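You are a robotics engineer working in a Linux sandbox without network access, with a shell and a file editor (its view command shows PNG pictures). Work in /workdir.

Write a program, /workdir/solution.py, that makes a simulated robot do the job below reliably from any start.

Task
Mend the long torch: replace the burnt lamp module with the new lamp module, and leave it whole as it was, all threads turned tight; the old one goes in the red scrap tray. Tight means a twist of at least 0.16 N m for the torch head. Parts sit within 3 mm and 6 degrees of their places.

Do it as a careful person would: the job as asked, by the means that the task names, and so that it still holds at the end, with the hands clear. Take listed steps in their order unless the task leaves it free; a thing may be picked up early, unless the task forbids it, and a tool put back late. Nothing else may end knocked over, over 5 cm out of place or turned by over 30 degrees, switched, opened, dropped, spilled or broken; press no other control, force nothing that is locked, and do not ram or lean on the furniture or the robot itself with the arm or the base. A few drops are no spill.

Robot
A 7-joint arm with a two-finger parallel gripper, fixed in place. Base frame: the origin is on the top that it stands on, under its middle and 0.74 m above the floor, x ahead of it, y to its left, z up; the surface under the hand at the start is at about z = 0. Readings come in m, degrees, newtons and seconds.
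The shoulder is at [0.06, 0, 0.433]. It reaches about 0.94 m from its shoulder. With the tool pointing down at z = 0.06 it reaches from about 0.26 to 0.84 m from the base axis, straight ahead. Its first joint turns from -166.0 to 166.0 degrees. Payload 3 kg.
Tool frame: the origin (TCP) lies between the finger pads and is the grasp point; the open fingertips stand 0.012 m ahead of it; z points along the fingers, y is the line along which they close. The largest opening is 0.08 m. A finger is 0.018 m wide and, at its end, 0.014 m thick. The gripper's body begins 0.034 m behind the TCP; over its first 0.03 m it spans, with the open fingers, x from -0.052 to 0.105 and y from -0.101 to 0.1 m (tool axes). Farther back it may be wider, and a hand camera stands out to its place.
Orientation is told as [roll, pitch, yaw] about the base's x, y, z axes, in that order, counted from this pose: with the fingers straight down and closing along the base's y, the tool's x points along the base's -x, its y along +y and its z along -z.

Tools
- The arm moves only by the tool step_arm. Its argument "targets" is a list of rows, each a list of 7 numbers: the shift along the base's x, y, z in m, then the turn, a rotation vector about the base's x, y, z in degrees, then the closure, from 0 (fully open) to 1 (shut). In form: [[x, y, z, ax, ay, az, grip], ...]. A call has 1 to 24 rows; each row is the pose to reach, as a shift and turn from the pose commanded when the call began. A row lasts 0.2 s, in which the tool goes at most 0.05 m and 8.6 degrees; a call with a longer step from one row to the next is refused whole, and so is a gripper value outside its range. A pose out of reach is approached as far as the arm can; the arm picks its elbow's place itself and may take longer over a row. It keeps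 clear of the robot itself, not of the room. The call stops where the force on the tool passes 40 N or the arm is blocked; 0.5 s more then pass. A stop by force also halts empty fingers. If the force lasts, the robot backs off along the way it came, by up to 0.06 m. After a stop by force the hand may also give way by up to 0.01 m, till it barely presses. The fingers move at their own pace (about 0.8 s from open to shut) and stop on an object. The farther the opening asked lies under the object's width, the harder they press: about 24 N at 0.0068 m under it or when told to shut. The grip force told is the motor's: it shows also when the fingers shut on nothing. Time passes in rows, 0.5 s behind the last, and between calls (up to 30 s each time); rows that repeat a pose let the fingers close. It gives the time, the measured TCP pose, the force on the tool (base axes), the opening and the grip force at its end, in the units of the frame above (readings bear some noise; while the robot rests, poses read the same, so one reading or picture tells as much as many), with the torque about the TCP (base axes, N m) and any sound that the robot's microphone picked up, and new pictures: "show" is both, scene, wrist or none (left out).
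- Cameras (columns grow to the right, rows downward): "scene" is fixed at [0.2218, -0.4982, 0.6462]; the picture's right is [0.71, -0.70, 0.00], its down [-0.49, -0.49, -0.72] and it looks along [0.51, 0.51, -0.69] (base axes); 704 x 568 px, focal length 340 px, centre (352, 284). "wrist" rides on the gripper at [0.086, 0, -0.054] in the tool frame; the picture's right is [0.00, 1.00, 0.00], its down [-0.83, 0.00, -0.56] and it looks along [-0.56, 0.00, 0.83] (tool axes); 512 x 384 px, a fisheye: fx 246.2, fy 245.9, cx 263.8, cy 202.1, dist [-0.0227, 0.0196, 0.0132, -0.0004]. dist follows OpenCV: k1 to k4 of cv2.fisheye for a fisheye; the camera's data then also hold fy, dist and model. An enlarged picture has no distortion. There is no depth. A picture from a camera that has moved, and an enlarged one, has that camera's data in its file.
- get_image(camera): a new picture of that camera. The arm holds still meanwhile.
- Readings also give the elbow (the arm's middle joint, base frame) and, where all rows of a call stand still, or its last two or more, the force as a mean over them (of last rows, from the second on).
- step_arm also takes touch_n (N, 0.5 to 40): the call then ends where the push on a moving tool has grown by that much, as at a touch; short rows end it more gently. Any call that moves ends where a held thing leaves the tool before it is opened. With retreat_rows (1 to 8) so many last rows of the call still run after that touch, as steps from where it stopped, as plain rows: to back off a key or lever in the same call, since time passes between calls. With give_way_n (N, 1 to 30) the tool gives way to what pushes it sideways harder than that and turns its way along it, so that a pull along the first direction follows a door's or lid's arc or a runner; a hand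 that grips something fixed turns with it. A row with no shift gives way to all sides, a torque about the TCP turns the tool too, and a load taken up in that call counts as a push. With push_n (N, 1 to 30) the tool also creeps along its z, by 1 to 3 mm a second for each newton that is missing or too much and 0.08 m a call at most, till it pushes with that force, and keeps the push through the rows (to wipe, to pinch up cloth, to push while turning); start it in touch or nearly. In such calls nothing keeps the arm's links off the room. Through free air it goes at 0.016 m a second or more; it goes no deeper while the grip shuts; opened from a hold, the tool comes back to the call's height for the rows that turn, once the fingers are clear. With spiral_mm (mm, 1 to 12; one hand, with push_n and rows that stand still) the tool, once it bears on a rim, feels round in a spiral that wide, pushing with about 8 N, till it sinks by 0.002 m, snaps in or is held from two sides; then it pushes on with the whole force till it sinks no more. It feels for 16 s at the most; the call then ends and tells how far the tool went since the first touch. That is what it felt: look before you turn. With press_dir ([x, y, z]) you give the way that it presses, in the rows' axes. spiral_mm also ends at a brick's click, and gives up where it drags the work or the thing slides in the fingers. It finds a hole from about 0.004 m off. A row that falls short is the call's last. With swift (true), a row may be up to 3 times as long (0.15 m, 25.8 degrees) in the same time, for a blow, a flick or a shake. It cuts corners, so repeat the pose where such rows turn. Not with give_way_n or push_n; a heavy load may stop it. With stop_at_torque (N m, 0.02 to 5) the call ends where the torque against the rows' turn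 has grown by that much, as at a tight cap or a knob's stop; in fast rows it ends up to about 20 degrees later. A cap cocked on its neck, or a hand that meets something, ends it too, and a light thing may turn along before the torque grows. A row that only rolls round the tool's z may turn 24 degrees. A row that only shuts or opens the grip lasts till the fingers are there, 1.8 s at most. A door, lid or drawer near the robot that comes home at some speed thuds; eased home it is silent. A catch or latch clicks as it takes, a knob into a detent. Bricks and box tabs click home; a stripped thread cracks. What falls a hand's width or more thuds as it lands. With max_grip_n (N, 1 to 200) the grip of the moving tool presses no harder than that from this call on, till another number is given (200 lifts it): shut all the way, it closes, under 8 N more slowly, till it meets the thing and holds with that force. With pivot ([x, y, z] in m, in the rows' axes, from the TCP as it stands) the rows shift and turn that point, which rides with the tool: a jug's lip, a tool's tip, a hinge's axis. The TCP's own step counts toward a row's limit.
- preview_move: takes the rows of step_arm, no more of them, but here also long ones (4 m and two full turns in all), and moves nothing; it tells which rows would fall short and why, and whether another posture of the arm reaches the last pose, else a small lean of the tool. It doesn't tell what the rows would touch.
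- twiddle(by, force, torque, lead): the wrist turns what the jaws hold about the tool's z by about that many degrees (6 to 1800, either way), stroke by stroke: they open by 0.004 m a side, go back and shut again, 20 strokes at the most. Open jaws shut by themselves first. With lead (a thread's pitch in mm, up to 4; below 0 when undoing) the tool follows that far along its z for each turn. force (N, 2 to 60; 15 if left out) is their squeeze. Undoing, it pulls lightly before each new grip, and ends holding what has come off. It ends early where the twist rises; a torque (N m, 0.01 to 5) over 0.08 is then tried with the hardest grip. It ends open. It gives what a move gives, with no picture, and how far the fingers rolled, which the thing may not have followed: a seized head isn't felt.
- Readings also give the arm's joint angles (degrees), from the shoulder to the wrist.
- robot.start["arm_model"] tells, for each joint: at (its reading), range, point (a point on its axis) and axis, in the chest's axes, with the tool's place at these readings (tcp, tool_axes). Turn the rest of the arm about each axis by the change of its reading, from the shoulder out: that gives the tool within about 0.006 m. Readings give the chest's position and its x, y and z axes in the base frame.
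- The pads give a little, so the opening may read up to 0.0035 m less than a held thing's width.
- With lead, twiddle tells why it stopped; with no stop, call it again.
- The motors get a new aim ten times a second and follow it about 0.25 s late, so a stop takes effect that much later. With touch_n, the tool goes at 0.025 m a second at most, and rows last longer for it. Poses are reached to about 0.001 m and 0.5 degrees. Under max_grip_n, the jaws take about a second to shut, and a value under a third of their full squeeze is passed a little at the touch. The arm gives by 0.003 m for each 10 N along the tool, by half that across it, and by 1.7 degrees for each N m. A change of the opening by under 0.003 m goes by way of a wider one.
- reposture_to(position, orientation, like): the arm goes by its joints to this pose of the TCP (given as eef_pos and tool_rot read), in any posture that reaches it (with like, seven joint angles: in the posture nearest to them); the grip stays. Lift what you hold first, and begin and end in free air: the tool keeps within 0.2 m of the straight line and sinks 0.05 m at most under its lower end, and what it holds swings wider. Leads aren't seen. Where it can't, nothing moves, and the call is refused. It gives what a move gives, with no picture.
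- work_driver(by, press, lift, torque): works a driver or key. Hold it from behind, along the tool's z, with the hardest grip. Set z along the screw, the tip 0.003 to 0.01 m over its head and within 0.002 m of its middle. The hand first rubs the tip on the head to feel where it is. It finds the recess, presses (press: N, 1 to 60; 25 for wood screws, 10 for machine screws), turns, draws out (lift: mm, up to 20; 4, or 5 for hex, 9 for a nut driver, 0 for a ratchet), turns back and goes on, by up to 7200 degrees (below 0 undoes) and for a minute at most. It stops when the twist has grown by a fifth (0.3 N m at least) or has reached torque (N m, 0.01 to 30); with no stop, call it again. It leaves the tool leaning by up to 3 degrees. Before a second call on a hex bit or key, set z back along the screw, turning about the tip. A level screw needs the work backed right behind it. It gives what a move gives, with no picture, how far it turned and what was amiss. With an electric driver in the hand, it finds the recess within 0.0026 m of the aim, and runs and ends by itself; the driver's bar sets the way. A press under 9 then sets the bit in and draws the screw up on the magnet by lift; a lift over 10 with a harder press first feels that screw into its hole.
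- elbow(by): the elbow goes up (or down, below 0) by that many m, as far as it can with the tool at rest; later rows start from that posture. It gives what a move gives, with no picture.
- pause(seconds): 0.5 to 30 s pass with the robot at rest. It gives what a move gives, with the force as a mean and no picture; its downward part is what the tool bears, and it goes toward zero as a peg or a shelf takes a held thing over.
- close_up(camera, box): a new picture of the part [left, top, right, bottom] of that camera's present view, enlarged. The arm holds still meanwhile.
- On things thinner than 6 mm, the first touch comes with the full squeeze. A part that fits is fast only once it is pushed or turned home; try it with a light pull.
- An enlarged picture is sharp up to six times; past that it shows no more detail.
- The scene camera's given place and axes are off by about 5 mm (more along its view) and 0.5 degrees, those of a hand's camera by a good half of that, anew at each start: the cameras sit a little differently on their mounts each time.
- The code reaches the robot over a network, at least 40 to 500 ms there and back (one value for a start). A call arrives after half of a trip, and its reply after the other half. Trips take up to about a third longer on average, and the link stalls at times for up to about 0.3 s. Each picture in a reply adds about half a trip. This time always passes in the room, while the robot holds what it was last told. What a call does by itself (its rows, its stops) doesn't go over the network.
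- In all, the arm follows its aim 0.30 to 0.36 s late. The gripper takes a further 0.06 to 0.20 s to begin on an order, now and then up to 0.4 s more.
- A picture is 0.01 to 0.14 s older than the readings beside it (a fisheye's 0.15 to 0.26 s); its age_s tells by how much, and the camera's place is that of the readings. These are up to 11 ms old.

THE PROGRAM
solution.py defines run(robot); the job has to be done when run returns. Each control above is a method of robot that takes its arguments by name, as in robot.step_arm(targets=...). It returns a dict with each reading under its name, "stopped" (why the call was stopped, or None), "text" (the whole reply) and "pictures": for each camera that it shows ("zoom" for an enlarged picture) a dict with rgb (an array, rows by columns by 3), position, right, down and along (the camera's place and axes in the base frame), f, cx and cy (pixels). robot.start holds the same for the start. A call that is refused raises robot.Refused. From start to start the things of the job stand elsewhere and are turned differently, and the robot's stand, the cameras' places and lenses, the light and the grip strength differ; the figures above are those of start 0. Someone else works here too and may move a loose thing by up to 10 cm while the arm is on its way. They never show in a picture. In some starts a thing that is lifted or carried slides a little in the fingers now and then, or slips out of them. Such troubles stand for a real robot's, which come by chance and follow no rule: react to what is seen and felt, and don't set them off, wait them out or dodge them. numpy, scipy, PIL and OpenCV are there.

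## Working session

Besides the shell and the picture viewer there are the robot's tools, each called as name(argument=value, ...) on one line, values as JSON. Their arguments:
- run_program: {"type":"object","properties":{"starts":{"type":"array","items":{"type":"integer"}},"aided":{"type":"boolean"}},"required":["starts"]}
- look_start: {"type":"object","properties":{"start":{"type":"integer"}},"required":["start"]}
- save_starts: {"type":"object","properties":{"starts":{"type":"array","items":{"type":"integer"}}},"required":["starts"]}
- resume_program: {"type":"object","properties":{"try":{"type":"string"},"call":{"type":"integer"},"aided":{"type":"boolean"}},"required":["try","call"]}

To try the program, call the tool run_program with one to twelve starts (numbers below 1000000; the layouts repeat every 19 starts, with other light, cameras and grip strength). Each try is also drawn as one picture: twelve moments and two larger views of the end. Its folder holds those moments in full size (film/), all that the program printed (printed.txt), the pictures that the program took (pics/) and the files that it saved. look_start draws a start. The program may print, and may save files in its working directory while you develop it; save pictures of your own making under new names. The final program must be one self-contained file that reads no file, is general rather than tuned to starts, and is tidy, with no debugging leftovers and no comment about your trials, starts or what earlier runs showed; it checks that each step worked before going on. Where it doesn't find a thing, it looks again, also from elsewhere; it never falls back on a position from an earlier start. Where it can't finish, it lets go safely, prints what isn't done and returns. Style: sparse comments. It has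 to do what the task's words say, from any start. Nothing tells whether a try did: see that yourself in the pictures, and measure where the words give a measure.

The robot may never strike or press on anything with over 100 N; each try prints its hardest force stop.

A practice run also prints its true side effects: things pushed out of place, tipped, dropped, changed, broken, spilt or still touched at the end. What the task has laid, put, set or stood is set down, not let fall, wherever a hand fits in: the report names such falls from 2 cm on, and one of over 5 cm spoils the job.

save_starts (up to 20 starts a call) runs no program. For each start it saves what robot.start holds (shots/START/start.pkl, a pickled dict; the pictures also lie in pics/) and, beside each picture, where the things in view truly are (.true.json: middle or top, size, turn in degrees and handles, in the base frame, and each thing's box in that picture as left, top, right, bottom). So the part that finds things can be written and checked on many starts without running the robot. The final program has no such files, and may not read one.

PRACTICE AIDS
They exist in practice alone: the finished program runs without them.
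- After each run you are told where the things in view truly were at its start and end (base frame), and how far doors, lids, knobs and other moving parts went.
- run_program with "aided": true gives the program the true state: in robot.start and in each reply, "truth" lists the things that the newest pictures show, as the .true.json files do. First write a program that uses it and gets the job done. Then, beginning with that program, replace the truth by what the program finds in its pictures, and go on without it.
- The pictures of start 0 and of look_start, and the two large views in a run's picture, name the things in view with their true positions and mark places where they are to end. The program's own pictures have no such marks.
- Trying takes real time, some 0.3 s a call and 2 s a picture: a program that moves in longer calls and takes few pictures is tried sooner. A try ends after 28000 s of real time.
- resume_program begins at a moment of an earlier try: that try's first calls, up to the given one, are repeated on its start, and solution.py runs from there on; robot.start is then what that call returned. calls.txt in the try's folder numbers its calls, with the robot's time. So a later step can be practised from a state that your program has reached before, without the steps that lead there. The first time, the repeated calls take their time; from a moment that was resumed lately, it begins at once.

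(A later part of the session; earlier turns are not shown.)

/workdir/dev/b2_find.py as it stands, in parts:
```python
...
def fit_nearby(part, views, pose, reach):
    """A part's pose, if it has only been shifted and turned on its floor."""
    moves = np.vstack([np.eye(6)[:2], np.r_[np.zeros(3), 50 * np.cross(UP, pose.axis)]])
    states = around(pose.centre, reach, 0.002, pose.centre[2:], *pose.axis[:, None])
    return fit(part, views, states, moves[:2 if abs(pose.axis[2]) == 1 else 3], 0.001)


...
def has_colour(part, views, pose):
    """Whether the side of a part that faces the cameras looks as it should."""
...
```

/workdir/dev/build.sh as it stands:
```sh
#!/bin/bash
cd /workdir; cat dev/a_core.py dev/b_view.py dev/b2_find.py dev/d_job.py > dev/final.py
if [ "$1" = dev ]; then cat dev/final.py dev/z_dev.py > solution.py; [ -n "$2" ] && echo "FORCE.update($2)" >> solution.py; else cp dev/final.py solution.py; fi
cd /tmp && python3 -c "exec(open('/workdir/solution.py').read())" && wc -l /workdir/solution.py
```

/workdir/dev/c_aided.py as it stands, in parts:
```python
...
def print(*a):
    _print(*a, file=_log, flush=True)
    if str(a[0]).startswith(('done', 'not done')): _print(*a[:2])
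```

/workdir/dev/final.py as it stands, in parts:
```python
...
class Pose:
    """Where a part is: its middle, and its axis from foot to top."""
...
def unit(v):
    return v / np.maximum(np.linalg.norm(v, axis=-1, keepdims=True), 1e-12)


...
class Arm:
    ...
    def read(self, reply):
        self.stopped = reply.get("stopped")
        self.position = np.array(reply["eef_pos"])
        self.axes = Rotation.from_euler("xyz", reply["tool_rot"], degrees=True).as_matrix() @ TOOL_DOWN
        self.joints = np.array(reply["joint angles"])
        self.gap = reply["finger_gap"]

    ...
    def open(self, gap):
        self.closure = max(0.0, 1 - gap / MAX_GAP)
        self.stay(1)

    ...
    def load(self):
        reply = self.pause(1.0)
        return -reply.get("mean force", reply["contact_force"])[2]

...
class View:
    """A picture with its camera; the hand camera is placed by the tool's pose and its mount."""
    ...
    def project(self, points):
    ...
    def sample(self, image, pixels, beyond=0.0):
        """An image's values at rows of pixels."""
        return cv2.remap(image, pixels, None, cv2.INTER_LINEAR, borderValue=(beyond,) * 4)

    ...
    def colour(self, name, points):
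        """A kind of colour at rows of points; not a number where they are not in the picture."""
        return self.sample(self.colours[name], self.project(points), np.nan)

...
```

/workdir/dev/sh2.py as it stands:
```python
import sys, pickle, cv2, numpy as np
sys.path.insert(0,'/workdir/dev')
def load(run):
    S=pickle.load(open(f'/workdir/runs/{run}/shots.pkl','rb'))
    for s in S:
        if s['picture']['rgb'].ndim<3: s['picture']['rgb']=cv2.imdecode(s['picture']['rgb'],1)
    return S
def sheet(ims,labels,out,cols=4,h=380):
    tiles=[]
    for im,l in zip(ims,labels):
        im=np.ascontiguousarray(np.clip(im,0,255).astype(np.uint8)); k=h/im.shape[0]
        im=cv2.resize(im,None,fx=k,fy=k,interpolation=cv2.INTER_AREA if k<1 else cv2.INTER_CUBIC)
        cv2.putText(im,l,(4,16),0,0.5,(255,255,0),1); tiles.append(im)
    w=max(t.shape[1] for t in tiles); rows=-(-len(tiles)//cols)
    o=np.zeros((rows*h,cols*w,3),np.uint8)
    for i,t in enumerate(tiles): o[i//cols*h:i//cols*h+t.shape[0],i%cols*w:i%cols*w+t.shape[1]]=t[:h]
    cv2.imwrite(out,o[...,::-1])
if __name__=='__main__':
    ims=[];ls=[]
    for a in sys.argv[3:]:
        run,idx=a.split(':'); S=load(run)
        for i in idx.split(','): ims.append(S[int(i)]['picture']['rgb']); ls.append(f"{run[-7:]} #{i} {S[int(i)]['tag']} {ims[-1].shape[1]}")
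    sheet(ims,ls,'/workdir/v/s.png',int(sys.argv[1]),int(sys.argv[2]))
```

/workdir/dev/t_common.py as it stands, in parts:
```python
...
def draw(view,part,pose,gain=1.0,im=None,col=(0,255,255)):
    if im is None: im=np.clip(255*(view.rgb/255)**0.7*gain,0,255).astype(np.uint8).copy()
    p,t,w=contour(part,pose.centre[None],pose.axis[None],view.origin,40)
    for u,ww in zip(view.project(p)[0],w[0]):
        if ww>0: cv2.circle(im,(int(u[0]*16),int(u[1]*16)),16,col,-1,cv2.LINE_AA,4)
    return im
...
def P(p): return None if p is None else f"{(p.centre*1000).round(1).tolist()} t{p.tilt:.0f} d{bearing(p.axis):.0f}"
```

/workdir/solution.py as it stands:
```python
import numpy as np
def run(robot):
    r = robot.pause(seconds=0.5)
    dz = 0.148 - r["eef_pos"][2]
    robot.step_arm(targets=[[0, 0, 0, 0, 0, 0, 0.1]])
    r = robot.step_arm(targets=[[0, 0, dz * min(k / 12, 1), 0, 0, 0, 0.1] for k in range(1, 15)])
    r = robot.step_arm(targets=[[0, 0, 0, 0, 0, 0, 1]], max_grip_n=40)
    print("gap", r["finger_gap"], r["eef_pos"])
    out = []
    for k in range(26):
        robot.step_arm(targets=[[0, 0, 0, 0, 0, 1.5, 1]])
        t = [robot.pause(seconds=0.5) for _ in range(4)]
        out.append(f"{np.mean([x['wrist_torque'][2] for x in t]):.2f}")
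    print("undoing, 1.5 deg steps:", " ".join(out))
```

resume_program(try="014_start109", call=240)

```text
start 109: the program ran to its end; ended at 569 s after 134 calls; force stops 0; side effects: torch head is still touched; picture: runs/016_start109/film.png
truly, at the start (base frame, m): lamp module middle [0.428, 0.192, 0.012], turned 65.0 degrees; reflector middle [0.334, 0.32, 0.146], turned 0.0 degrees; torch head middle [0.334, 0.32, 0.14], turned 0.0 degrees; scrap tray top [0.545, 0.267, 0.004], turned 28.0 degrees; long torch body middle [0.334, 0.32, 0.066], turned 0.0 degrees; leaflet middle [0.401, 0.574, 0.133], turned -2.0 degrees
truly, at the end (base frame, m): reflector middle [0.335, 0.318, 0.147], turned 19.0 degrees; torch head middle [0.335, 0.318, 0.141], turned -154.0 degrees; burnt lamp module middle [0.542, 0.266, 0.016], turned -2.0 degrees; scrap tray top [0.545, 0.267, 0.004], turned 28.0 degrees; long torch body middle [0.334, 0.319, 0.067], turned 2.0 degrees; red scrap tray middle [0.545, 0.267, 0.011], turned 28.0 degrees; leaflet middle [0.401, 0.574, 0.133], turned -2.0 degrees
gap 0.048 [0.3362, 0.3218, 0.1474]
undoing, 1.5 deg steps: 0.00 -0.01 -0.06 -0.24 -0.22 -0.21 -0.20 -0.20 -0.15 -0.18 -0.10 -0.10 -0.11 -0.06 -0.08 -0.07 -0.03 -0.04 -0.03 -0.01 -0.03 0.00 -0.07 0.02 -0.04 -0.02
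```

resume_program(try="014_start112", call=242)

```text
start 112: the program ran to its end; ended at 535 s after 134 calls; force stops 0; side effects: torch head is still touched; picture: runs/017_start112/film.png
truly, at the start (base frame, m): lamp module middle [0.514, 0.215, 0.012], turned -51.0 degrees; reflector middle [0.384, 0.22, 0.146], turned 0.0 degrees; torch head middle [0.384, 0.22, 0.14], turned 0.0 degrees; burnt lamp module middle [0.384, 0.22, 0.128], turned 0.0 degrees; scrap tray top [0.656, 0.206, 0.004], turned 160.0 degrees; long torch body middle [0.384, 0.22, 0.066], turned 0.0 degrees; leaflet middle [0.335, 0.447, 0.133], turned 3.0 degrees; red scrap tray middle [0.656, 0.206, 0.011], turned 160.0 degrees
truly, at the end (base frame, m): reflector middle [0.384, 0.219, 0.146], turned -132.0 degrees; torch head middle [0.384, 0.22, 0.14], turned 26.0 degrees; burnt lamp module middle [0.663, 0.203, 0.016], turned -12.0 degrees; scrap tray top [0.656, 0.206, 0.004], turned 160.0 degrees; long torch body middle [0.384, 0.22, 0.066], turned 4.0 degrees; leaflet middle [0.335, 0.447, 0.133], turned 3.0 degrees; red scrap tray middle [0.656, 0.206, 0.011], turned 160.0 degrees
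gap 0.0471 [0.3836, 0.2196, 0.148]
undoing, 1.5 deg steps: -0.00 0.00 0.00 -0.02 -0.10 -0.25 -0.27 -0.26 -0.24 -0.21 -0.21 -0.19 -0.18 -0.17 -0.15 -0.11 -0.07 -0.08 -0.07 -0.04 -0.01 -0.03 -0.01 -0.01 -0.02 0.00
```

```bash
cd /workdir; cp dev/final_014.py solution.py; cat > dev/sh3.py <<'E'
import sys, glob, cv2
sys.path.insert(0,'/workdir/dev')
from sh2 import sheet
cols,h,run,lo,hi=int(sys.argv[1]),int(sys.argv[2]),sys.argv[3],int(sys.argv[4]),int(sys.argv[5])
fs=[f for f in sorted(glob.glob(f'/workdir/runs/{run}/pics/*.png')) if lo<=int(f.split('/')[-1][:3])<=hi]
sheet([cv2.resize(cv2.imread(f)[...,::-1],(h,h)) for f in fs],[f.split('/')[-1][:3] for f in fs],'/workdir/v/s.png',cols,h)
E
python3 dev/sh3.py 11 160 014_start101 150 560
```

```text
(no output)
```

View /workdir/v/s.png

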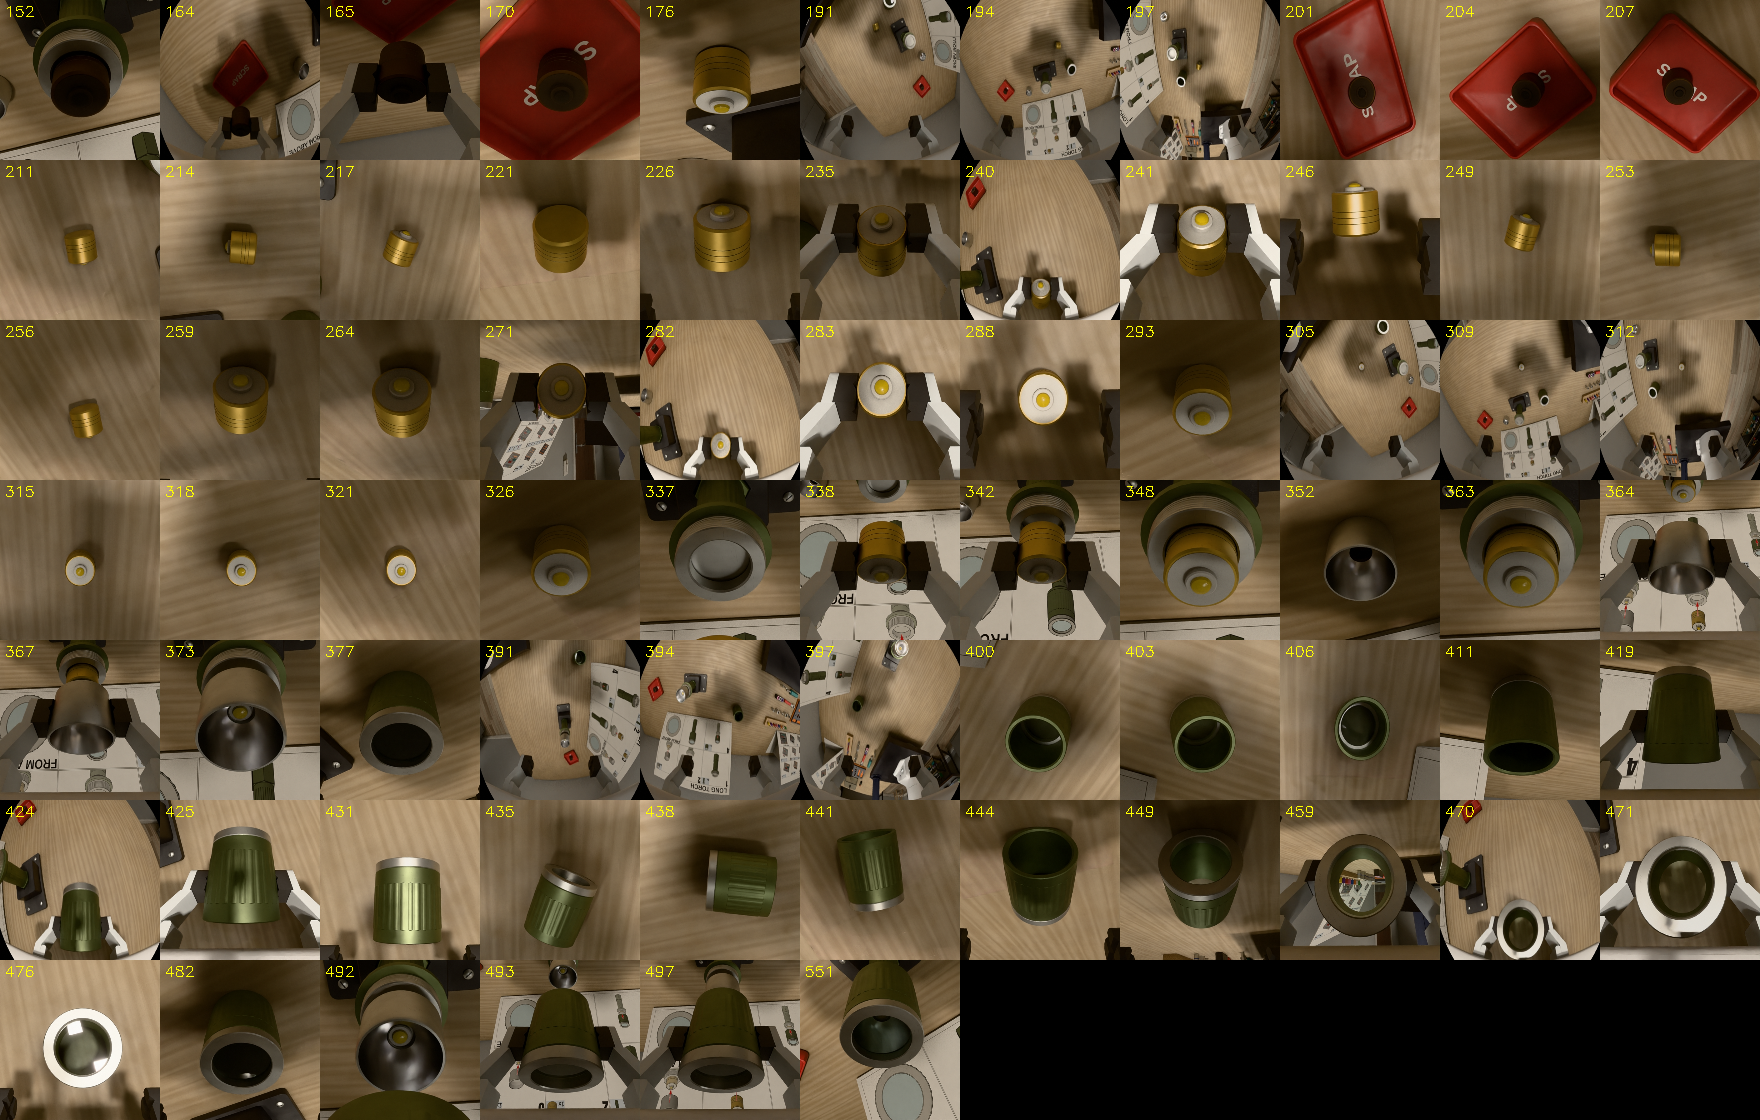

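```bash
cd /workdir; cmp solution.py runs/014_start101/solution.py && echo same
```

```text
same
```

run_program(starts=[113,114,115,116,117,118,119,2000,2001,2002,2003,2004])

```text
start 113: the program ran to its end; ended at 526 s after 254 calls; force stops 0; side effects: none; picture: runs/018_start113/film.png
truly, at the start (base frame, m): lamp module middle [0.455, 0.308, 0.012], turned -101.0 degrees; reflector middle [0.334, 0.22, 0.146], turned 0.0 degrees; torch head middle [0.334, 0.22, 0.14], turned 0.0 degrees; burnt lamp module middle [0.334, 0.22, 0.128], turned 0.0 degrees; scrap tray top [0.542, 0.115, 0.004], turned 42.0 degrees
truly, at the end (base frame, m): lamp module middle [0.334, 0.22, 0.128], turned -92.0 degrees; reflector middle [0.334, 0.22, 0.146], turned 12.0 degrees; torch head middle [0.334, 0.22, 0.14], turned -14.0 degrees; burnt lamp module middle [0.541, 0.117, 0.016], turned 24.0 degrees; scrap tray top [0.542, 0.115, 0.004], turned 42.0 degrees; long torch body middle [0.334, 0.22, 0.066], turned -4.0 degrees; leaflet middle [0.289, 0.472, 0.133], turned 0.0 degrees; red scrap tray middle [0.542, 0.115, 0.011], turned 42.0 degrees
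The torch is mended.

start 114: the program ran to its end; ended at 503 s after 259 calls; force stops 0; side effects: none; picture: runs/018_start114/film.png
truly, at the start (base frame, m): lamp module middle [0.461, 0.285, 0.012], turned 2.0 degrees; reflector middle [0.284, 0.32, 0.146], turned 0.0 degrees; torch head middle [0.284, 0.32, 0.14], turned 0.0 degrees; burnt lamp module middle [0.284, 0.32, 0.128], turned 0.0 degrees; scrap tray top [0.478, 0.396, 0.004], turned 51.0 degrees; long torch body middle [0.284, 0.32, 0.066], turned 0.0 degrees; leaflet middle [0.16, 0.483, 0.133], turned 6.0 degrees; red scrap tray middle [0.478, 0.396, 0.011], turned 51.0 degrees
truly, at the end (base frame, m): lamp module middle [0.284, 0.32, 0.128], turned 37.0 degrees; reflector middle [0.284, 0.319, 0.146], turned 27.0 degrees; torch head middle [0.284, 0.32, 0.14], turned 65.0 degrees; burnt lamp module middle [0.477, 0.39, 0.016], turned 17.0 degrees; scrap tray top [0.478, 0.396, 0.004], turned 51.0 degrees; long torch body middle [0.284, 0.32, 0.066], turned -3.0 degrees; leaflet middle [0.16, 0.483, 0.133], turned 6.0 degrees; red scrap tray middle [0.478, 0.396, 0.011], turned 51.0 degrees
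The torch is mended.

start 115: the program ran to its end; ended at 558 s after 278 calls; force stops 0; side effects: none; picture: runs/018_start115/film.png
truly, at the start (base frame, m): lamp module middle [0.669, 0.269, 0.012], turned -159.0 degrees; reflector middle [0.384, 0.27, 0.146], turned 0.0 degrees; torch head middle [0.384, 0.27, 0.14], turned 0.0 degrees; burnt lamp module middle [0.384, 0.27, 0.128], turned 0.0 degrees; scrap tray top [0.544, 0.282, 0.004], turned 116.0 degrees; long torch body middle [0.384, 0.27, 0.066], turned 0.0 degrees; leaflet middle [0.45, 0.505, 0.133], turned -5.0 degrees; red scrap tray middle [0.544, 0.282, 0.011], turned 116.0 degrees
truly, at the end (base frame, m): lamp module middle [0.384, 0.27, 0.128], turned -134.0 degrees; reflector middle [0.385, 0.27, 0.146], turned -144.0 degrees; torch head middle [0.384, 0.27, 0.14], turned -17.0 degrees; burnt lamp module middle [0.543, 0.28, 0.016], turned -6.0 degrees; scrap tray top [0.544, 0.282, 0.004], turned 116.0 degrees; long torch body middle [0.384, 0.27, 0.066], turned -4.0 degrees; leaflet middle [0.45, 0.505, 0.133], turned -5.0 degrees; red scrap tray middle [0.544, 0.282, 0.011], turned 116.0 degrees
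The torch is mended.

start 116: the program ran to its end; ended at 471 s after 239 calls; force stops 0; side effects: none; picture: runs/018_start116/film.png
truly, at the start (base frame, m): lamp module middle [0.415, 0.313, 0.012], turned 168.0 degrees; reflector middle [0.284, 0.22, 0.146], turned 0.0 degrees; torch head middle [0.284, 0.22, 0.14], turned 0.0 degrees; burnt lamp module middle [0.284, 0.22, 0.128], turned 0.0 degrees; scrap tray top [0.51, 0.281, 0.004], turned -7.0 degrees; leaflet middle [0.272, 0.462, 0.133], turned -3.0 degrees; long torch body middle [0.284, 0.22, 0.066], turned 0.0 degrees; yellow collar bit middle [-0.164, 0.325, 0.033], turned 0.0 degrees; purple collar bit middle [-0.19, 0.325, 0.033], turned 0.0 degrees; ten millimetre socket middle [-0.175, 0.255, 0.014], turned 0.0 degrees
truly, at the end (base frame, m): lamp module middle [0.284, 0.22, 0.128], turned -57.0 degrees; reflector middle [0.284, 0.22, 0.146], turned 6.0 degrees; torch head middle [0.284, 0.22, 0.14], turned -11.0 degrees; burnt lamp module middle [0.505, 0.282, 0.016], turned -9.0 degrees; scrap tray top [0.51, 0.281, 0.004], turned -7.0 degrees; long torch body middle [0.284, 0.22, 0.066], turned -4.0 degrees; leaflet middle [0.272, 0.462, 0.133], turned -3.0 degrees; red scrap tray middle [0.51, 0.281, 0.011], turned -7.0 degrees
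The torch is mended.

start 117: the program ran to its end; ended at 500 s after 251 calls; force stops 0; side effects: none; picture: runs/018_start117/film.png
truly, at the start (base frame, m): lamp module middle [0.651, 0.362, 0.012], turned -55.0 degrees; reflector middle [0.384, 0.32, 0.146], turned 0.0 degrees; torch head middle [0.384, 0.32, 0.14], turned 0.0 degrees; scrap tray top [0.398, 0.214, 0.004], turned -145.0 degrees; long torch body middle [0.384, 0.32, 0.066], turned 0.0 degrees; red scrap tray middle [0.398, 0.214, 0.011], turned -145.0 degrees; leaflet middle [0.5, 0.514, 0.133], turned -1.0 degrees
truly, at the end (base frame, m): lamp module middle [0.384, 0.32, 0.128], turned -38.0 degrees; reflector middle [0.384, 0.32, 0.146], turned 86.0 degrees; torch head middle [0.384, 0.32, 0.14], turned -14.0 degrees; burnt lamp module middle [0.4, 0.215, 0.016], turned 12.0 degrees; scrap tray top [0.398, 0.214, 0.004], turned -145.0 degrees; long torch body middle [0.384, 0.32, 0.066], turned -4.0 degrees; leaflet middle [0.5, 0.514, 0.133], turned -1.0 degrees; red scrap tray middle [0.398, 0.214, 0.011], turned -145.0 degrees
The torch is mended.

start 118: the program ran to its end; ended at 480 s after 275 calls; force stops 0; side effects: none; picture: runs/018_start118/film.png
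truly, at the start (base frame, m): lamp module middle [0.546, -0.133, 0.012], turned -171.0 degrees; reflector middle [0.356, -0.045, 0.146], turned -45.0 degrees; torch head middle [0.356, -0.045, 0.14], turned -45.0 degrees; burnt lamp module middle [0.356, -0.045, 0.128], turned -45.0 degrees; scrap tray top [0.359, -0.21, 0.004], turned 63.0 degrees; leaflet middle [0.445, 0.139, 0.133], turned -40.0 degrees; long torch body middle [0.356, -0.045, 0.066], turned -45.0 degrees
truly, at the end (base frame, m): lamp module middle [0.357, -0.046, 0.128], turned 174.0 degrees; reflector middle [0.357, -0.046, 0.146], turned -35.0 degrees; torch head middle [0.356, -0.045, 0.14], turned -78.0 degrees; burnt lamp module middle [0.359, -0.21, 0.016], turned -64.0 degrees; scrap tray top [0.359, -0.21, 0.004], turned 63.0 degrees; long torch body middle [0.356, -0.045, 0.066], turned -48.0 degrees; leaflet middle [0.445, 0.139, 0.133], turned -40.0 degrees; red scrap tray middle [0.359, -0.21, 0.011], turned 63.0 degrees
The torch is mended.

start 119: the program ran to its end; ended at 503 s after 241 calls; force stops 0; side effects: none; picture: runs/018_start119/film.png
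truly, at the start (base frame, m): lamp module middle [0.106, 0.335, 0.012], turned 78.0 degrees; reflector middle [0.045, 0.427, 0.146], turned 45.0 degrees; torch head middle [0.045, 0.427, 0.14], turned 45.0 degrees; burnt lamp module middle [0.045, 0.427, 0.128], turned 45.0 degrees; scrap tray top [0.194, 0.513, 0.004], turned -68.0 degrees; long torch body middle [0.045, 0.427, 0.066], turned 45.0 degrees; leaflet middle [-0.069, 0.664, 0.133], turned 42.0 degrees; red scrap tray middle [0.194, 0.513, 0.011], turned -68.0 degrees
truly, at the end (base frame, m): lamp module middle [0.045, 0.427, 0.128], turned -47.0 degrees; reflector middle [0.046, 0.428, 0.146], turned 57.0 degrees; torch head middle [0.045, 0.427, 0.14], turned -123.0 degrees; burnt lamp module middle [0.192, 0.511, 0.016], turned -13.0 degrees; scrap tray top [0.194, 0.513, 0.004], turned -68.0 degrees; long torch body middle [0.045, 0.427, 0.066], turned 42.0 degrees; leaflet middle [-0.069, 0.664, 0.133], turned 42.0 degrees; red scrap tray middle [0.194, 0.513, 0.011], turned -68.0 degrees
The torch is mended.

start 2000: the program ran to its end; ended at 556 s after 288 calls; force stops 0; side effects: none; picture: runs/018_start2000/film.png
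truly, at the start (base frame, m): lamp module middle [0.106, 0.335, 0.012], turned 78.0 degrees; reflector middle [0.045, 0.427, 0.146], turned 45.0 degrees; torch head middle [0.045, 0.427, 0.14], turned 45.0 degrees; burnt lamp module middle [0.045, 0.427, 0.128], turned 45.0 degrees; scrap tray top [0.194, 0.513, 0.004], turned -68.0 degrees; long torch body middle [0.045, 0.427, 0.066], turned 45.0 degrees; leaflet middle [-0.069, 0.664, 0.133], turned 42.0 degrees; red scrap tray middle [0.194, 0.513, 0.011], turned -68.0 degrees
truly, at the end (base frame, m): lamp module middle [0.045, 0.427, 0.128], turned -37.0 degrees; reflector middle [0.045, 0.428, 0.146], turned 94.0 degrees; torch head middle [0.045, 0.427, 0.14], turned -131.0 degrees; burnt lamp module middle [0.193, 0.512, 0.016], turned -30.0 degrees; scrap tray top [0.194, 0.513, 0.004], turned -68.0 degrees; long torch body middle [0.045, 0.427, 0.066], turned 41.0 degrees; leaflet middle [-0.069, 0.664, 0.133], turned 42.0 degrees; red scrap tray middle [0.194, 0.513, 0.011], turned -68.0 degrees
The torch is mended.

start 2001: the program ran to its end; ended at 527 s after 298 calls; force stops 0; side effects: none; picture: runs/018_start2001/film.png
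truly, at the start (base frame, m): lamp module middle [0.446, 0.248, 0.012], turned -48.0 degrees; reflector middle [0.434, 0.32, 0.146], turned 0.0 degrees; torch head middle [0.434, 0.32, 0.14], turned 0.0 degrees; burnt lamp module middle [0.434, 0.32, 0.128], turned 0.0 degrees; scrap tray top [0.712, 0.351, 0.004], turned 23.0 degrees; long torch body middle [0.434, 0.32, 0.066], turned 0.0 degrees; leaflet middle [0.428, 0.565, 0.133], turned -1.0 degrees
truly, at the end (base frame, m): lamp module middle [0.434, 0.319, 0.128], turned -27.0 degrees; reflector middle [0.434, 0.319, 0.146], turned 11.0 degrees; torch head middle [0.434, 0.32, 0.14], turned 51.0 degrees; burnt lamp module middle [0.707, 0.348, 0.016], turned 6.0 degrees; scrap tray top [0.712, 0.351, 0.004], turned 23.0 degrees; long torch body middle [0.434, 0.32, 0.066], turned -4.0 degrees; leaflet middle [0.428, 0.565, 0.133], turned -1.0 degrees; red scrap tray middle [0.712, 0.351, 0.011], turned 23.0 degrees
The torch is mended.

start 2002: the program ran to its end; ended at 423 s after 234 calls; force stops 0; side effects: none; picture: runs/018_start2002/film.png
truly, at the start (base frame, m): lamp module middle [0.615, -0.15, 0.012], turned 52.0 degrees; reflector middle [0.498, -0.045, 0.146], turned -45.0 degrees; torch head middle [0.498, -0.045, 0.14], turned -45.0 degrees; scrap tray top [0.488, -0.234, 0.004], turned -37.0 degrees; long torch body middle [0.498, -0.045, 0.066], turned -45.0 degrees; red scrap tray middle [0.488, -0.234, 0.011], turned -37.0 degrees; leaflet middle [0.681, 0.09, 0.133], turned -37.0 degrees
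truly, at the end (base frame, m): lamp module middle [0.498, -0.045, 0.128], turned 66.0 degrees; reflector middle [0.498, -0.045, 0.146], turned 46.0 degrees; torch head middle [0.498, -0.045, 0.14], turned -56.0 degrees; burnt lamp module middle [0.488, -0.233, 0.016], turned -44.0 degrees; scrap tray top [0.488, -0.235, 0.004], turned -37.0 degrees; long torch body middle [0.498, -0.045, 0.066], turned -49.0 degrees; leaflet middle [0.681, 0.09, 0.133], turned -37.0 degrees; red scrap tray middle [0.488, -0.235, 0.011], turned -37.0 degrees
The torch is mended.

start 2003: the program ran to its end; ended at 434 s after 249 calls; force stops 0; side effects: none; picture: runs/018_start2003/film.png
truly, at the start (base frame, m): lamp module middle [0.074, -0.284, 0.012], turned -173.0 degrees; reflector middle [0.22, -0.284, 0.146], turned -90.0 degrees; torch head middle [0.22, -0.284, 0.14], turned -90.0 degrees; burnt lamp module middle [0.22, -0.284, 0.128], turned -90.0 degrees; scrap tray top [0.244, -0.411, 0.004], turned -111.0 degrees; long torch body middle [0.22, -0.284, 0.066], turned -90.0 degrees; leaflet middle [0.466, -0.243, 0.133], turned -93.0 degrees; red scrap tray middle [0.244, -0.411, 0.011], turned -111.0 degrees
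truly, at the end (base frame, m): lamp module middle [0.22, -0.283, 0.128], turned -142.0 degrees; reflector middle [0.22, -0.284, 0.146], turned -75.0 degrees; torch head middle [0.22, -0.284, 0.14], turned -121.0 degrees; burnt lamp module middle [0.246, -0.411, 0.016], turned -92.0 degrees; scrap tray top [0.244, -0.411, 0.004], turned -111.0 degrees; long torch body middle [0.22, -0.284, 0.066], turned -94.0 degrees; leaflet middle [0.466, -0.243, 0.133], turned -93.0 degrees; red scrap tray middle [0.244, -0.411, 0.011], turned -111.0 degrees
The torch is mended.

start 2004: the program ran to its end; ended at 687 s after 377 calls; force stops 0; side effects: none; picture: runs/018_start2004/film.png
truly, at the start (base frame, m): lamp module middle [0.456, 0.301, 0.012], turned 18.0 degrees; reflector middle [0.384, 0.22, 0.146], turned 0.0 degrees; torch head middle [0.384, 0.22, 0.14], turned 0.0 degrees; scrap tray top [0.53, 0.142, 0.004], turned 147.0 degrees; leaflet middle [0.35, 0.461, 0.133], turned 1.0 degrees; yellow collar bit middle [-0.064, 0.325, 0.033], turned 0.0 degrees; purple collar bit middle [-0.09, 0.325, 0.033], turned 0.0 degrees; long torch body middle [0.384, 0.22, 0.066], turned 0.0 degrees
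truly, at the end (base frame, m): lamp module middle [0.384, 0.22, 0.128], turned 9.0 degrees; reflector middle [0.384, 0.22, 0.146], turned 132.0 degrees; torch head middle [0.384, 0.22, 0.14], turned -10.0 degrees; burnt lamp module middle [0.529, 0.142, 0.016], turned -14.0 degrees; scrap tray top [0.53, 0.142, 0.004], turned 147.0 degrees; long torch body middle [0.384, 0.22, 0.066], turned -4.0 degrees; leaflet middle [0.35, 0.461, 0.133], turned 1.0 degrees; red scrap tray middle [0.53, 0.142, 0.011], turned 147.0 degrees
The torch is mended.
```

```bash
cd /workdir; cmp solution.py runs/018_start113/solution.py && echo "same file as tried"; for r in runs/014_* runs/018_*; do echo "$(basename $r) wide=$(ls $r/pics | grep -c 'wrist.png') zoom=$(ls $r/pics | grep -c 'zoom.png') : $(ls $r/pics | grep 'wrist.png' | cut -c1-3 | tr '\n' ' ')"; done
```

```text
same file as tried
014_start101 wide=21 zoom=78 : 000 003 008 013 018 117 141 164 191 194 197 240 282 305 309 312 391 394 397 424 470 
014_start102 wide=8 zoom=35 : 000 003 008 013 018 093 118 139 
014_start103 wide=8 zoom=35 : 000 004 009 014 019 099 124 146 
014_start104 wide=8 zoom=35 : 000 003 008 013 018 094 119 143 
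014_start105 wide=11 zoom=40 : 000 003 009 014 019 095 125 129 132 159 180 
014_start106 wide=8 zoom=35 : 000 003 008 013 018 093 120 144 
014_start107 wide=8 zoom=35 : 000 003 008 013 018 094 121 142 
014_start108 wide=8 zoom=35 : 000 003 008 013 018 094 121 145 
014_start109 wide=8 zoom=35 : 000 003 008 013 018 093 120 143 
014_start110 wide=8 zoom=35 : 000 003 008 013 018 094 118 143 
014_start111 wide=8 zoom=35 : 000 004 009 014 019 093 119 142 
014_start112 wide=8 zoom=35 : 000 003 008 013 018 092 116 139 
018_start113 wide=8 zoom=35 : 000 003 009 014 019 095 119 141 
018_start114 wide=8 zoom=39 : 000 003 008 013 018 094 145 169 
018_start115 wide=11 zoom=39 : 000 003 008 014 019 094 121 145 160 163 167 
018_start116 wide=8 zoom=35 : 000 004 009 014 019 095 121 145 
018_start117 wide=8 zoom=35 : 000 003 008 014 019 094 121 143 
018_start118 wide=11 zoom=39 : 000 003 008 013 018 096 124 148 163 166 169 
018_start119 wide=8 zoom=35 : 000 004 009 014 019 094 122 145 
018_start2000 wide=11 zoom=43 : 000 004 009 014 019 094 120 168 208 211 214 
018_start2001 wide=9 zoom=48 : 000 003 008 013 018 093 120 142 197 
018_start2002 wide=8 zoom=35 : 000 003 008 013 018 094 118 140 
018_start2003 wide=8 zoom=35 : 000 003 008 013 018 098 122 144 
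018_start2004 wide=16 zoom=58 : 000 003 008 013 018 091 117 139 192 196 199 239 242 245 275 313 
```

```bash
cd /workdir; cat > dev/sh4.py <<'E'
import sys, glob, cv2, numpy as np
sys.path.insert(0,'/workdir/dev')
from sh2 import sheet
cols,h=int(sys.argv[1]),int(sys.argv[2]); ims=[];ls=[]
for a in sys.argv[3:]:
    run,lo,hi=a.split(':')
    for f in sorted(glob.glob(f'/workdir/runs/{run}/pics/*.png')):
        n=int(f.split('/')[-1][:3])
        if int(lo)<=n<=int(hi): ims.append(cv2.resize(cv2.imread(f)[...,::-1],(h,h))); ls.append(f"{run.split('start')[1]}:{n}")
    while len(ims)%cols: ims.append(np.zeros((h,h,3),np.uint8)); ls.append('')
sheet(ims,ls,'/workdir/v/s.png',cols,h)
E
python3 dev/sh4.py 12 150 014_start105:100:162 018_start114:100:148 018_start115:150:195 018_start118:150:195 018_start2000:121:170 018_start2000:171:240; cp v/s.png v/s1.png; python3 dev/sh4.py 12 150 018_start2001:143:250 018_start2004:140:335
```

```text
(no output)
```

View /workdir/v/s1.png

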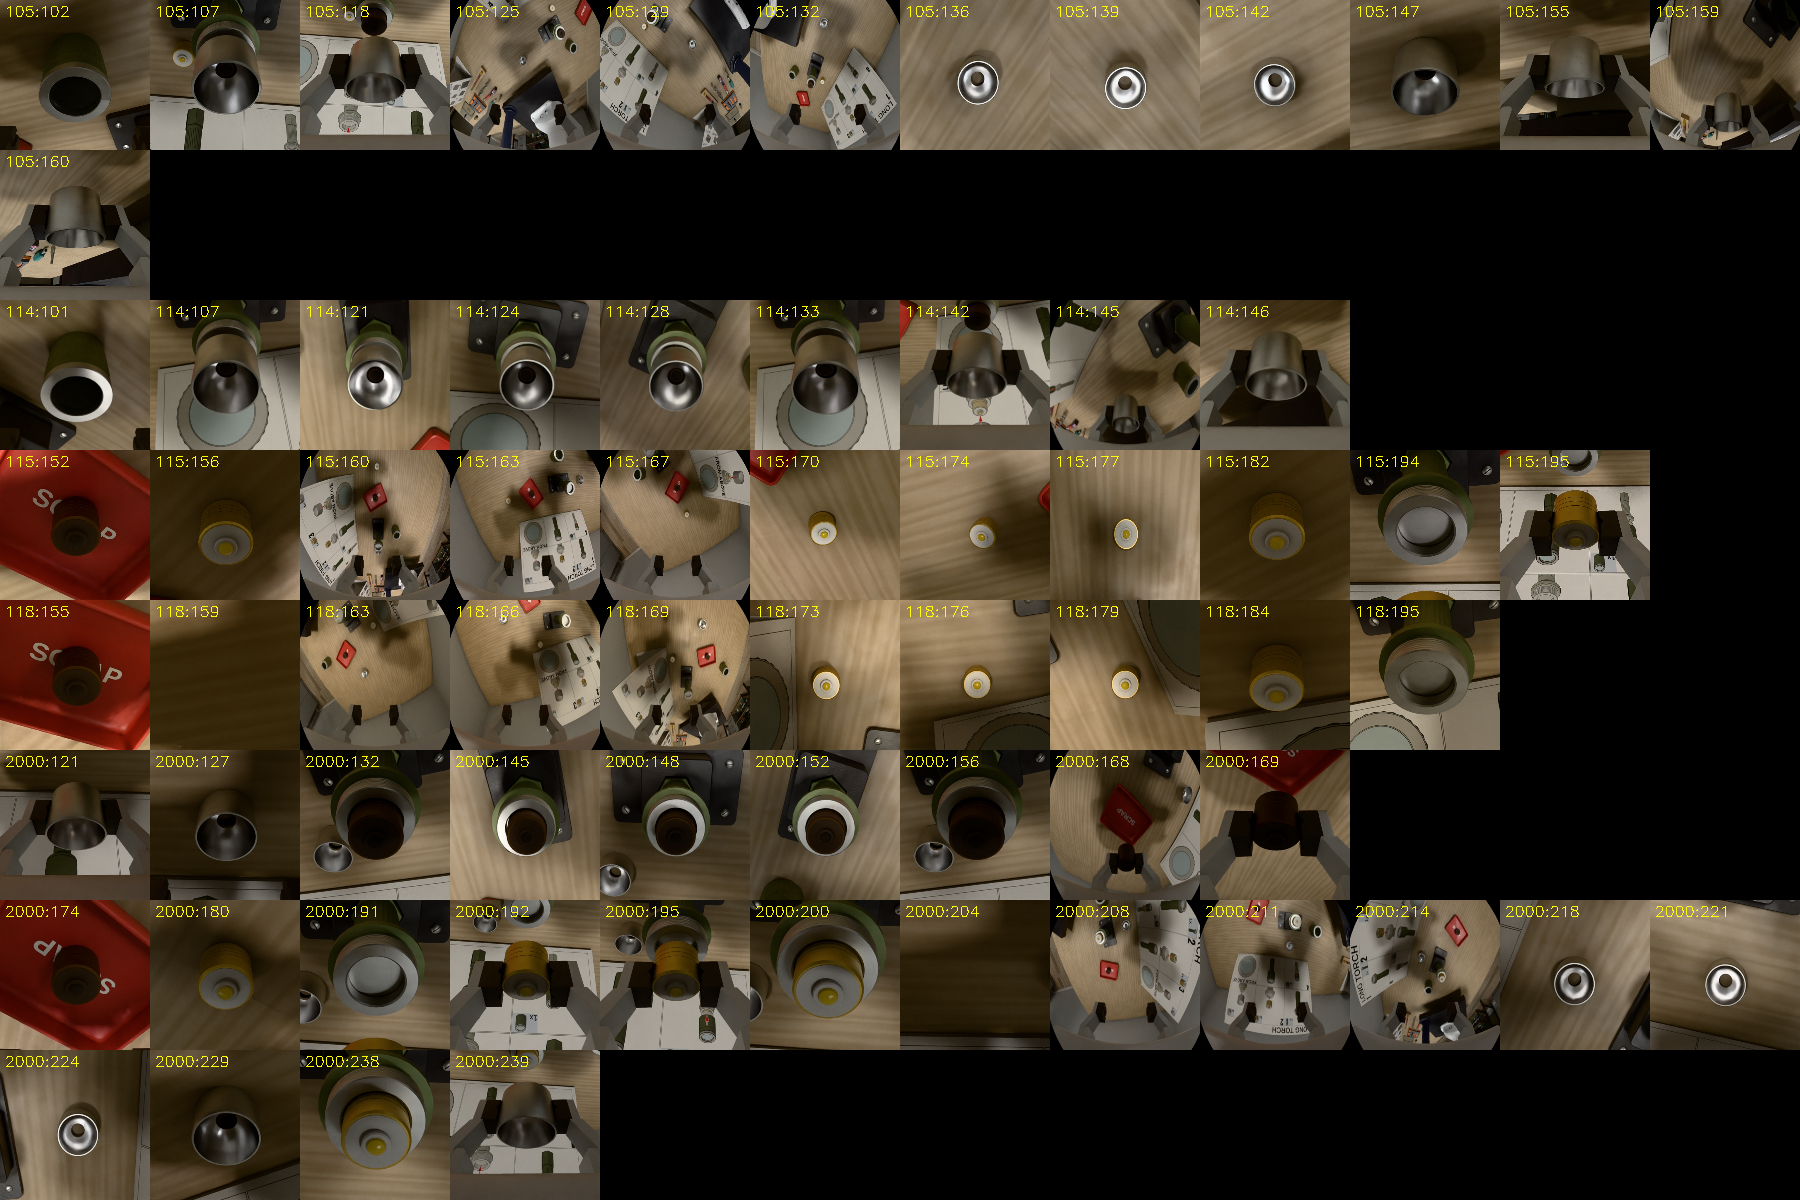

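View /workdir/v/s.png

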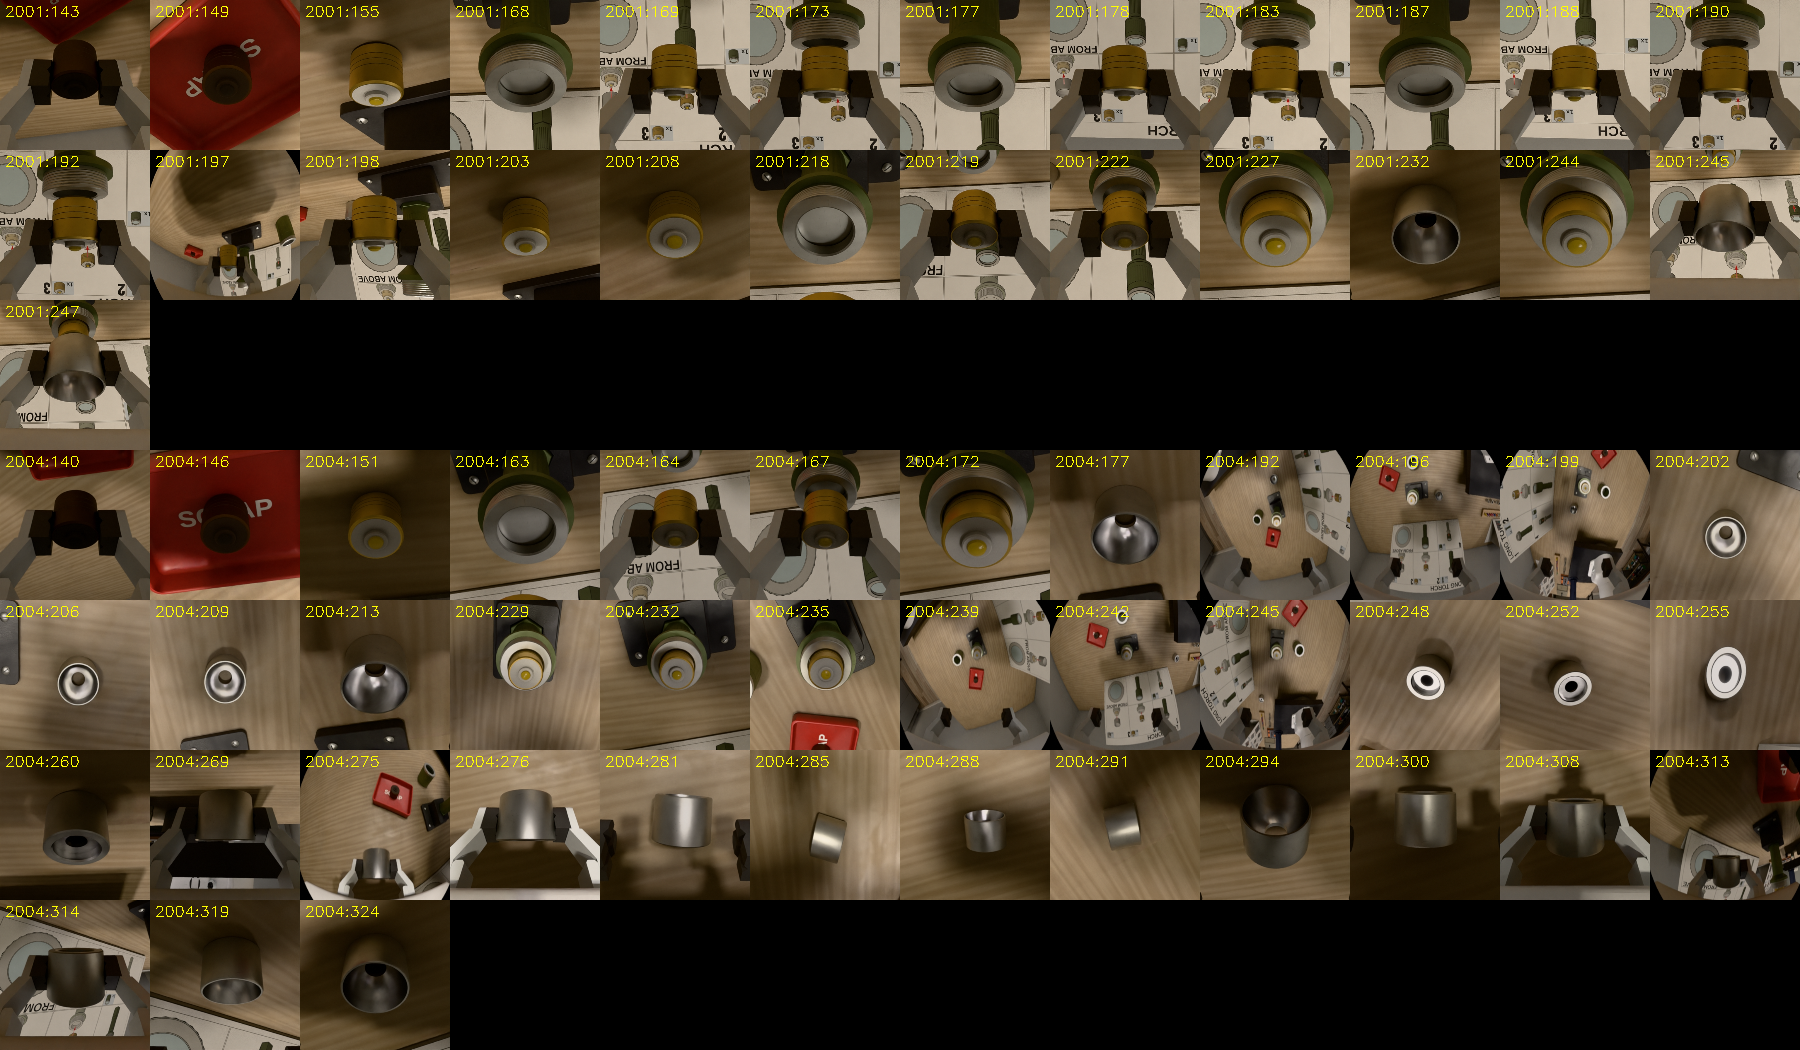

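```bash
cd /workdir; cat runs/018_start115/pics/156_zoom.json; echo; cat > dev/t_115.py <<'E'
exec(open('/workdir/dev/t_common.py').read())
import json
def pic(run,n):
    f=glob.glob(f'/workdir/runs/{run}/pics/{n:03d}_*.png')[0]; j=json.load(open(f[:-4]+'.json')); j['rgb']=cv2.imread(f)[...,::-1].copy(); return j
if __name__=='__main__':
    ims=[];ls=[]
    for run,n,xy in (('018_start115',156,(.669,.269)),('018_start115',182,(.669,.269)),('018_start118',184,None),('018_start2000',180,(.106,.335)),('018_start2004',151,(.456,.301))):
        v=View(pic(run,n))
        if xy is None:
            d=v.axes@np.array([(v.rgb.shape[1]/2-v.picture['cx'])/v.picture['f'],(v.rgb.shape[0]/2-v.picture['cy'])/v.picture['f'],1]); xy=(v.origin+d*(0.0114-v.origin[2])/d[2])[:2]
        pose,q=fit_nearby(NEW_LAMP,[v],Pose(at(xy,0.0114),UP),0.012)
        sight=v.origin-pose.centre; side=pose.centre+NEW_LAMP.radius*unit(sight-sight@UP*UP)
        line=side+np.linspace(-.3,.3,7)[None,:,None]*NEW_LAMP.height*UP
        print(run,n,P(pose),f'q {q:.2f}',has_colour(NEW_LAMP,[v],pose),np.nanmean(v.colour('olive',line)).round(2), v.sample(v.rgb,v.project(line)).mean((0,1)).round(), v.rgb.mean((0,1)).round())
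        ims.append(draw(v,NEW_LAMP,pose)); ls.append(f'{run[9:]}:{n} {q:.2f}')
    sheet(ims,ls,'/workdir/v/s.png',5,330)
E
python3 dev/t_115.py
```

```text
{"position": [0.735, 0.3238, 0.1359], "right": [0.6322, -0.7747, 0.0001], "down": [-0.6394, -0.5217, 0.5647], "along": [-0.4375, -0.3571, -0.8253], "f": 1020.4, "cx": 254.8, "cy": 278.7, "age_s": 0.256}
018_start115 156 [669.2, 269.6, 11.4] t0 d0 q 0.63 True 1.0 [44. 29.  0.] [56. 41. 16.]
018_start115 182 [666.7, 268.6, 11.4] t0 d0 q 0.63 True 1.0 [55. 36.  1.] [58. 43. 15.]
018_start118 184 [486.3, -60.1, 11.4] t0 d0 q 0.69 True 1.0 [48. 31.  0.] [57. 43. 19.]
018_start2000 180 [104.4, 338.2, 11.4] t0 d0 q 0.73 True 1.0 [53. 36.  1.] [64. 51. 29.]
018_start2004 151 [457.2, 305.3, 11.4] t0 d0 q 0.53 True 1.0 [56. 36.  1.] [54. 40. 17.]
```

View /workdir/v/s.png

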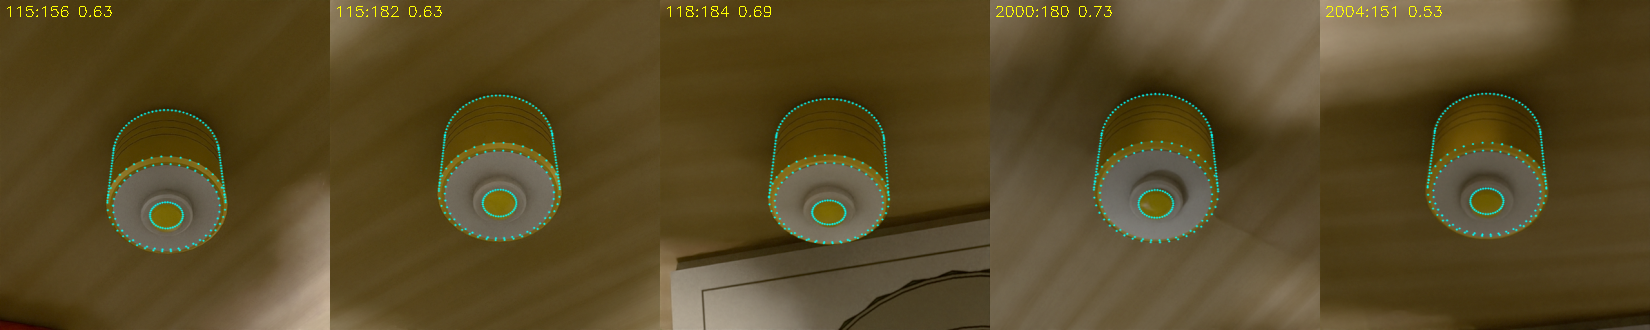

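```bash
cd /workdir; dev/build.sh dev "{120:[(HEAD,'out',0.3,20),(NEW_LAMP,'in',0.3,0)],121:[(REFLECTOR,'out',0.5,15),(HEAD,'in',0.5,20)],122:[(OLD_LAMP,'out',0.3,0),(REFLECTOR,'in',0.15,0)],123:[(NEW_LAMP,'in',0.1,0),(REFLECTOR,'in',0.0,0),(HEAD,'in',0.15,0)],124:[(OLD_LAMP,'out',0.85,0),(NEW_LAMP,'in',0.5,20)],125:[(HEAD,'out',0.8,0),(REFLECTOR,'in',0.5,-15)],126:[(REFLECTOR,'out',0.85,0),(OLD_LAMP,'out',0.0,20)],127:[(OLD_LAMP,'out',0.2,10),(NEW_LAMP,'in',0.2,10),(HEAD,'in',0.0,0)],129:[(HEAD,'out',0.5,0),(NEW_LAMP,'in',0.0,15)],132:[(REFLECTOR,'out',0.7,0),(HEAD,'in',0.3,-15)]}"
```

```text
1577 /workdir/solution.py
```

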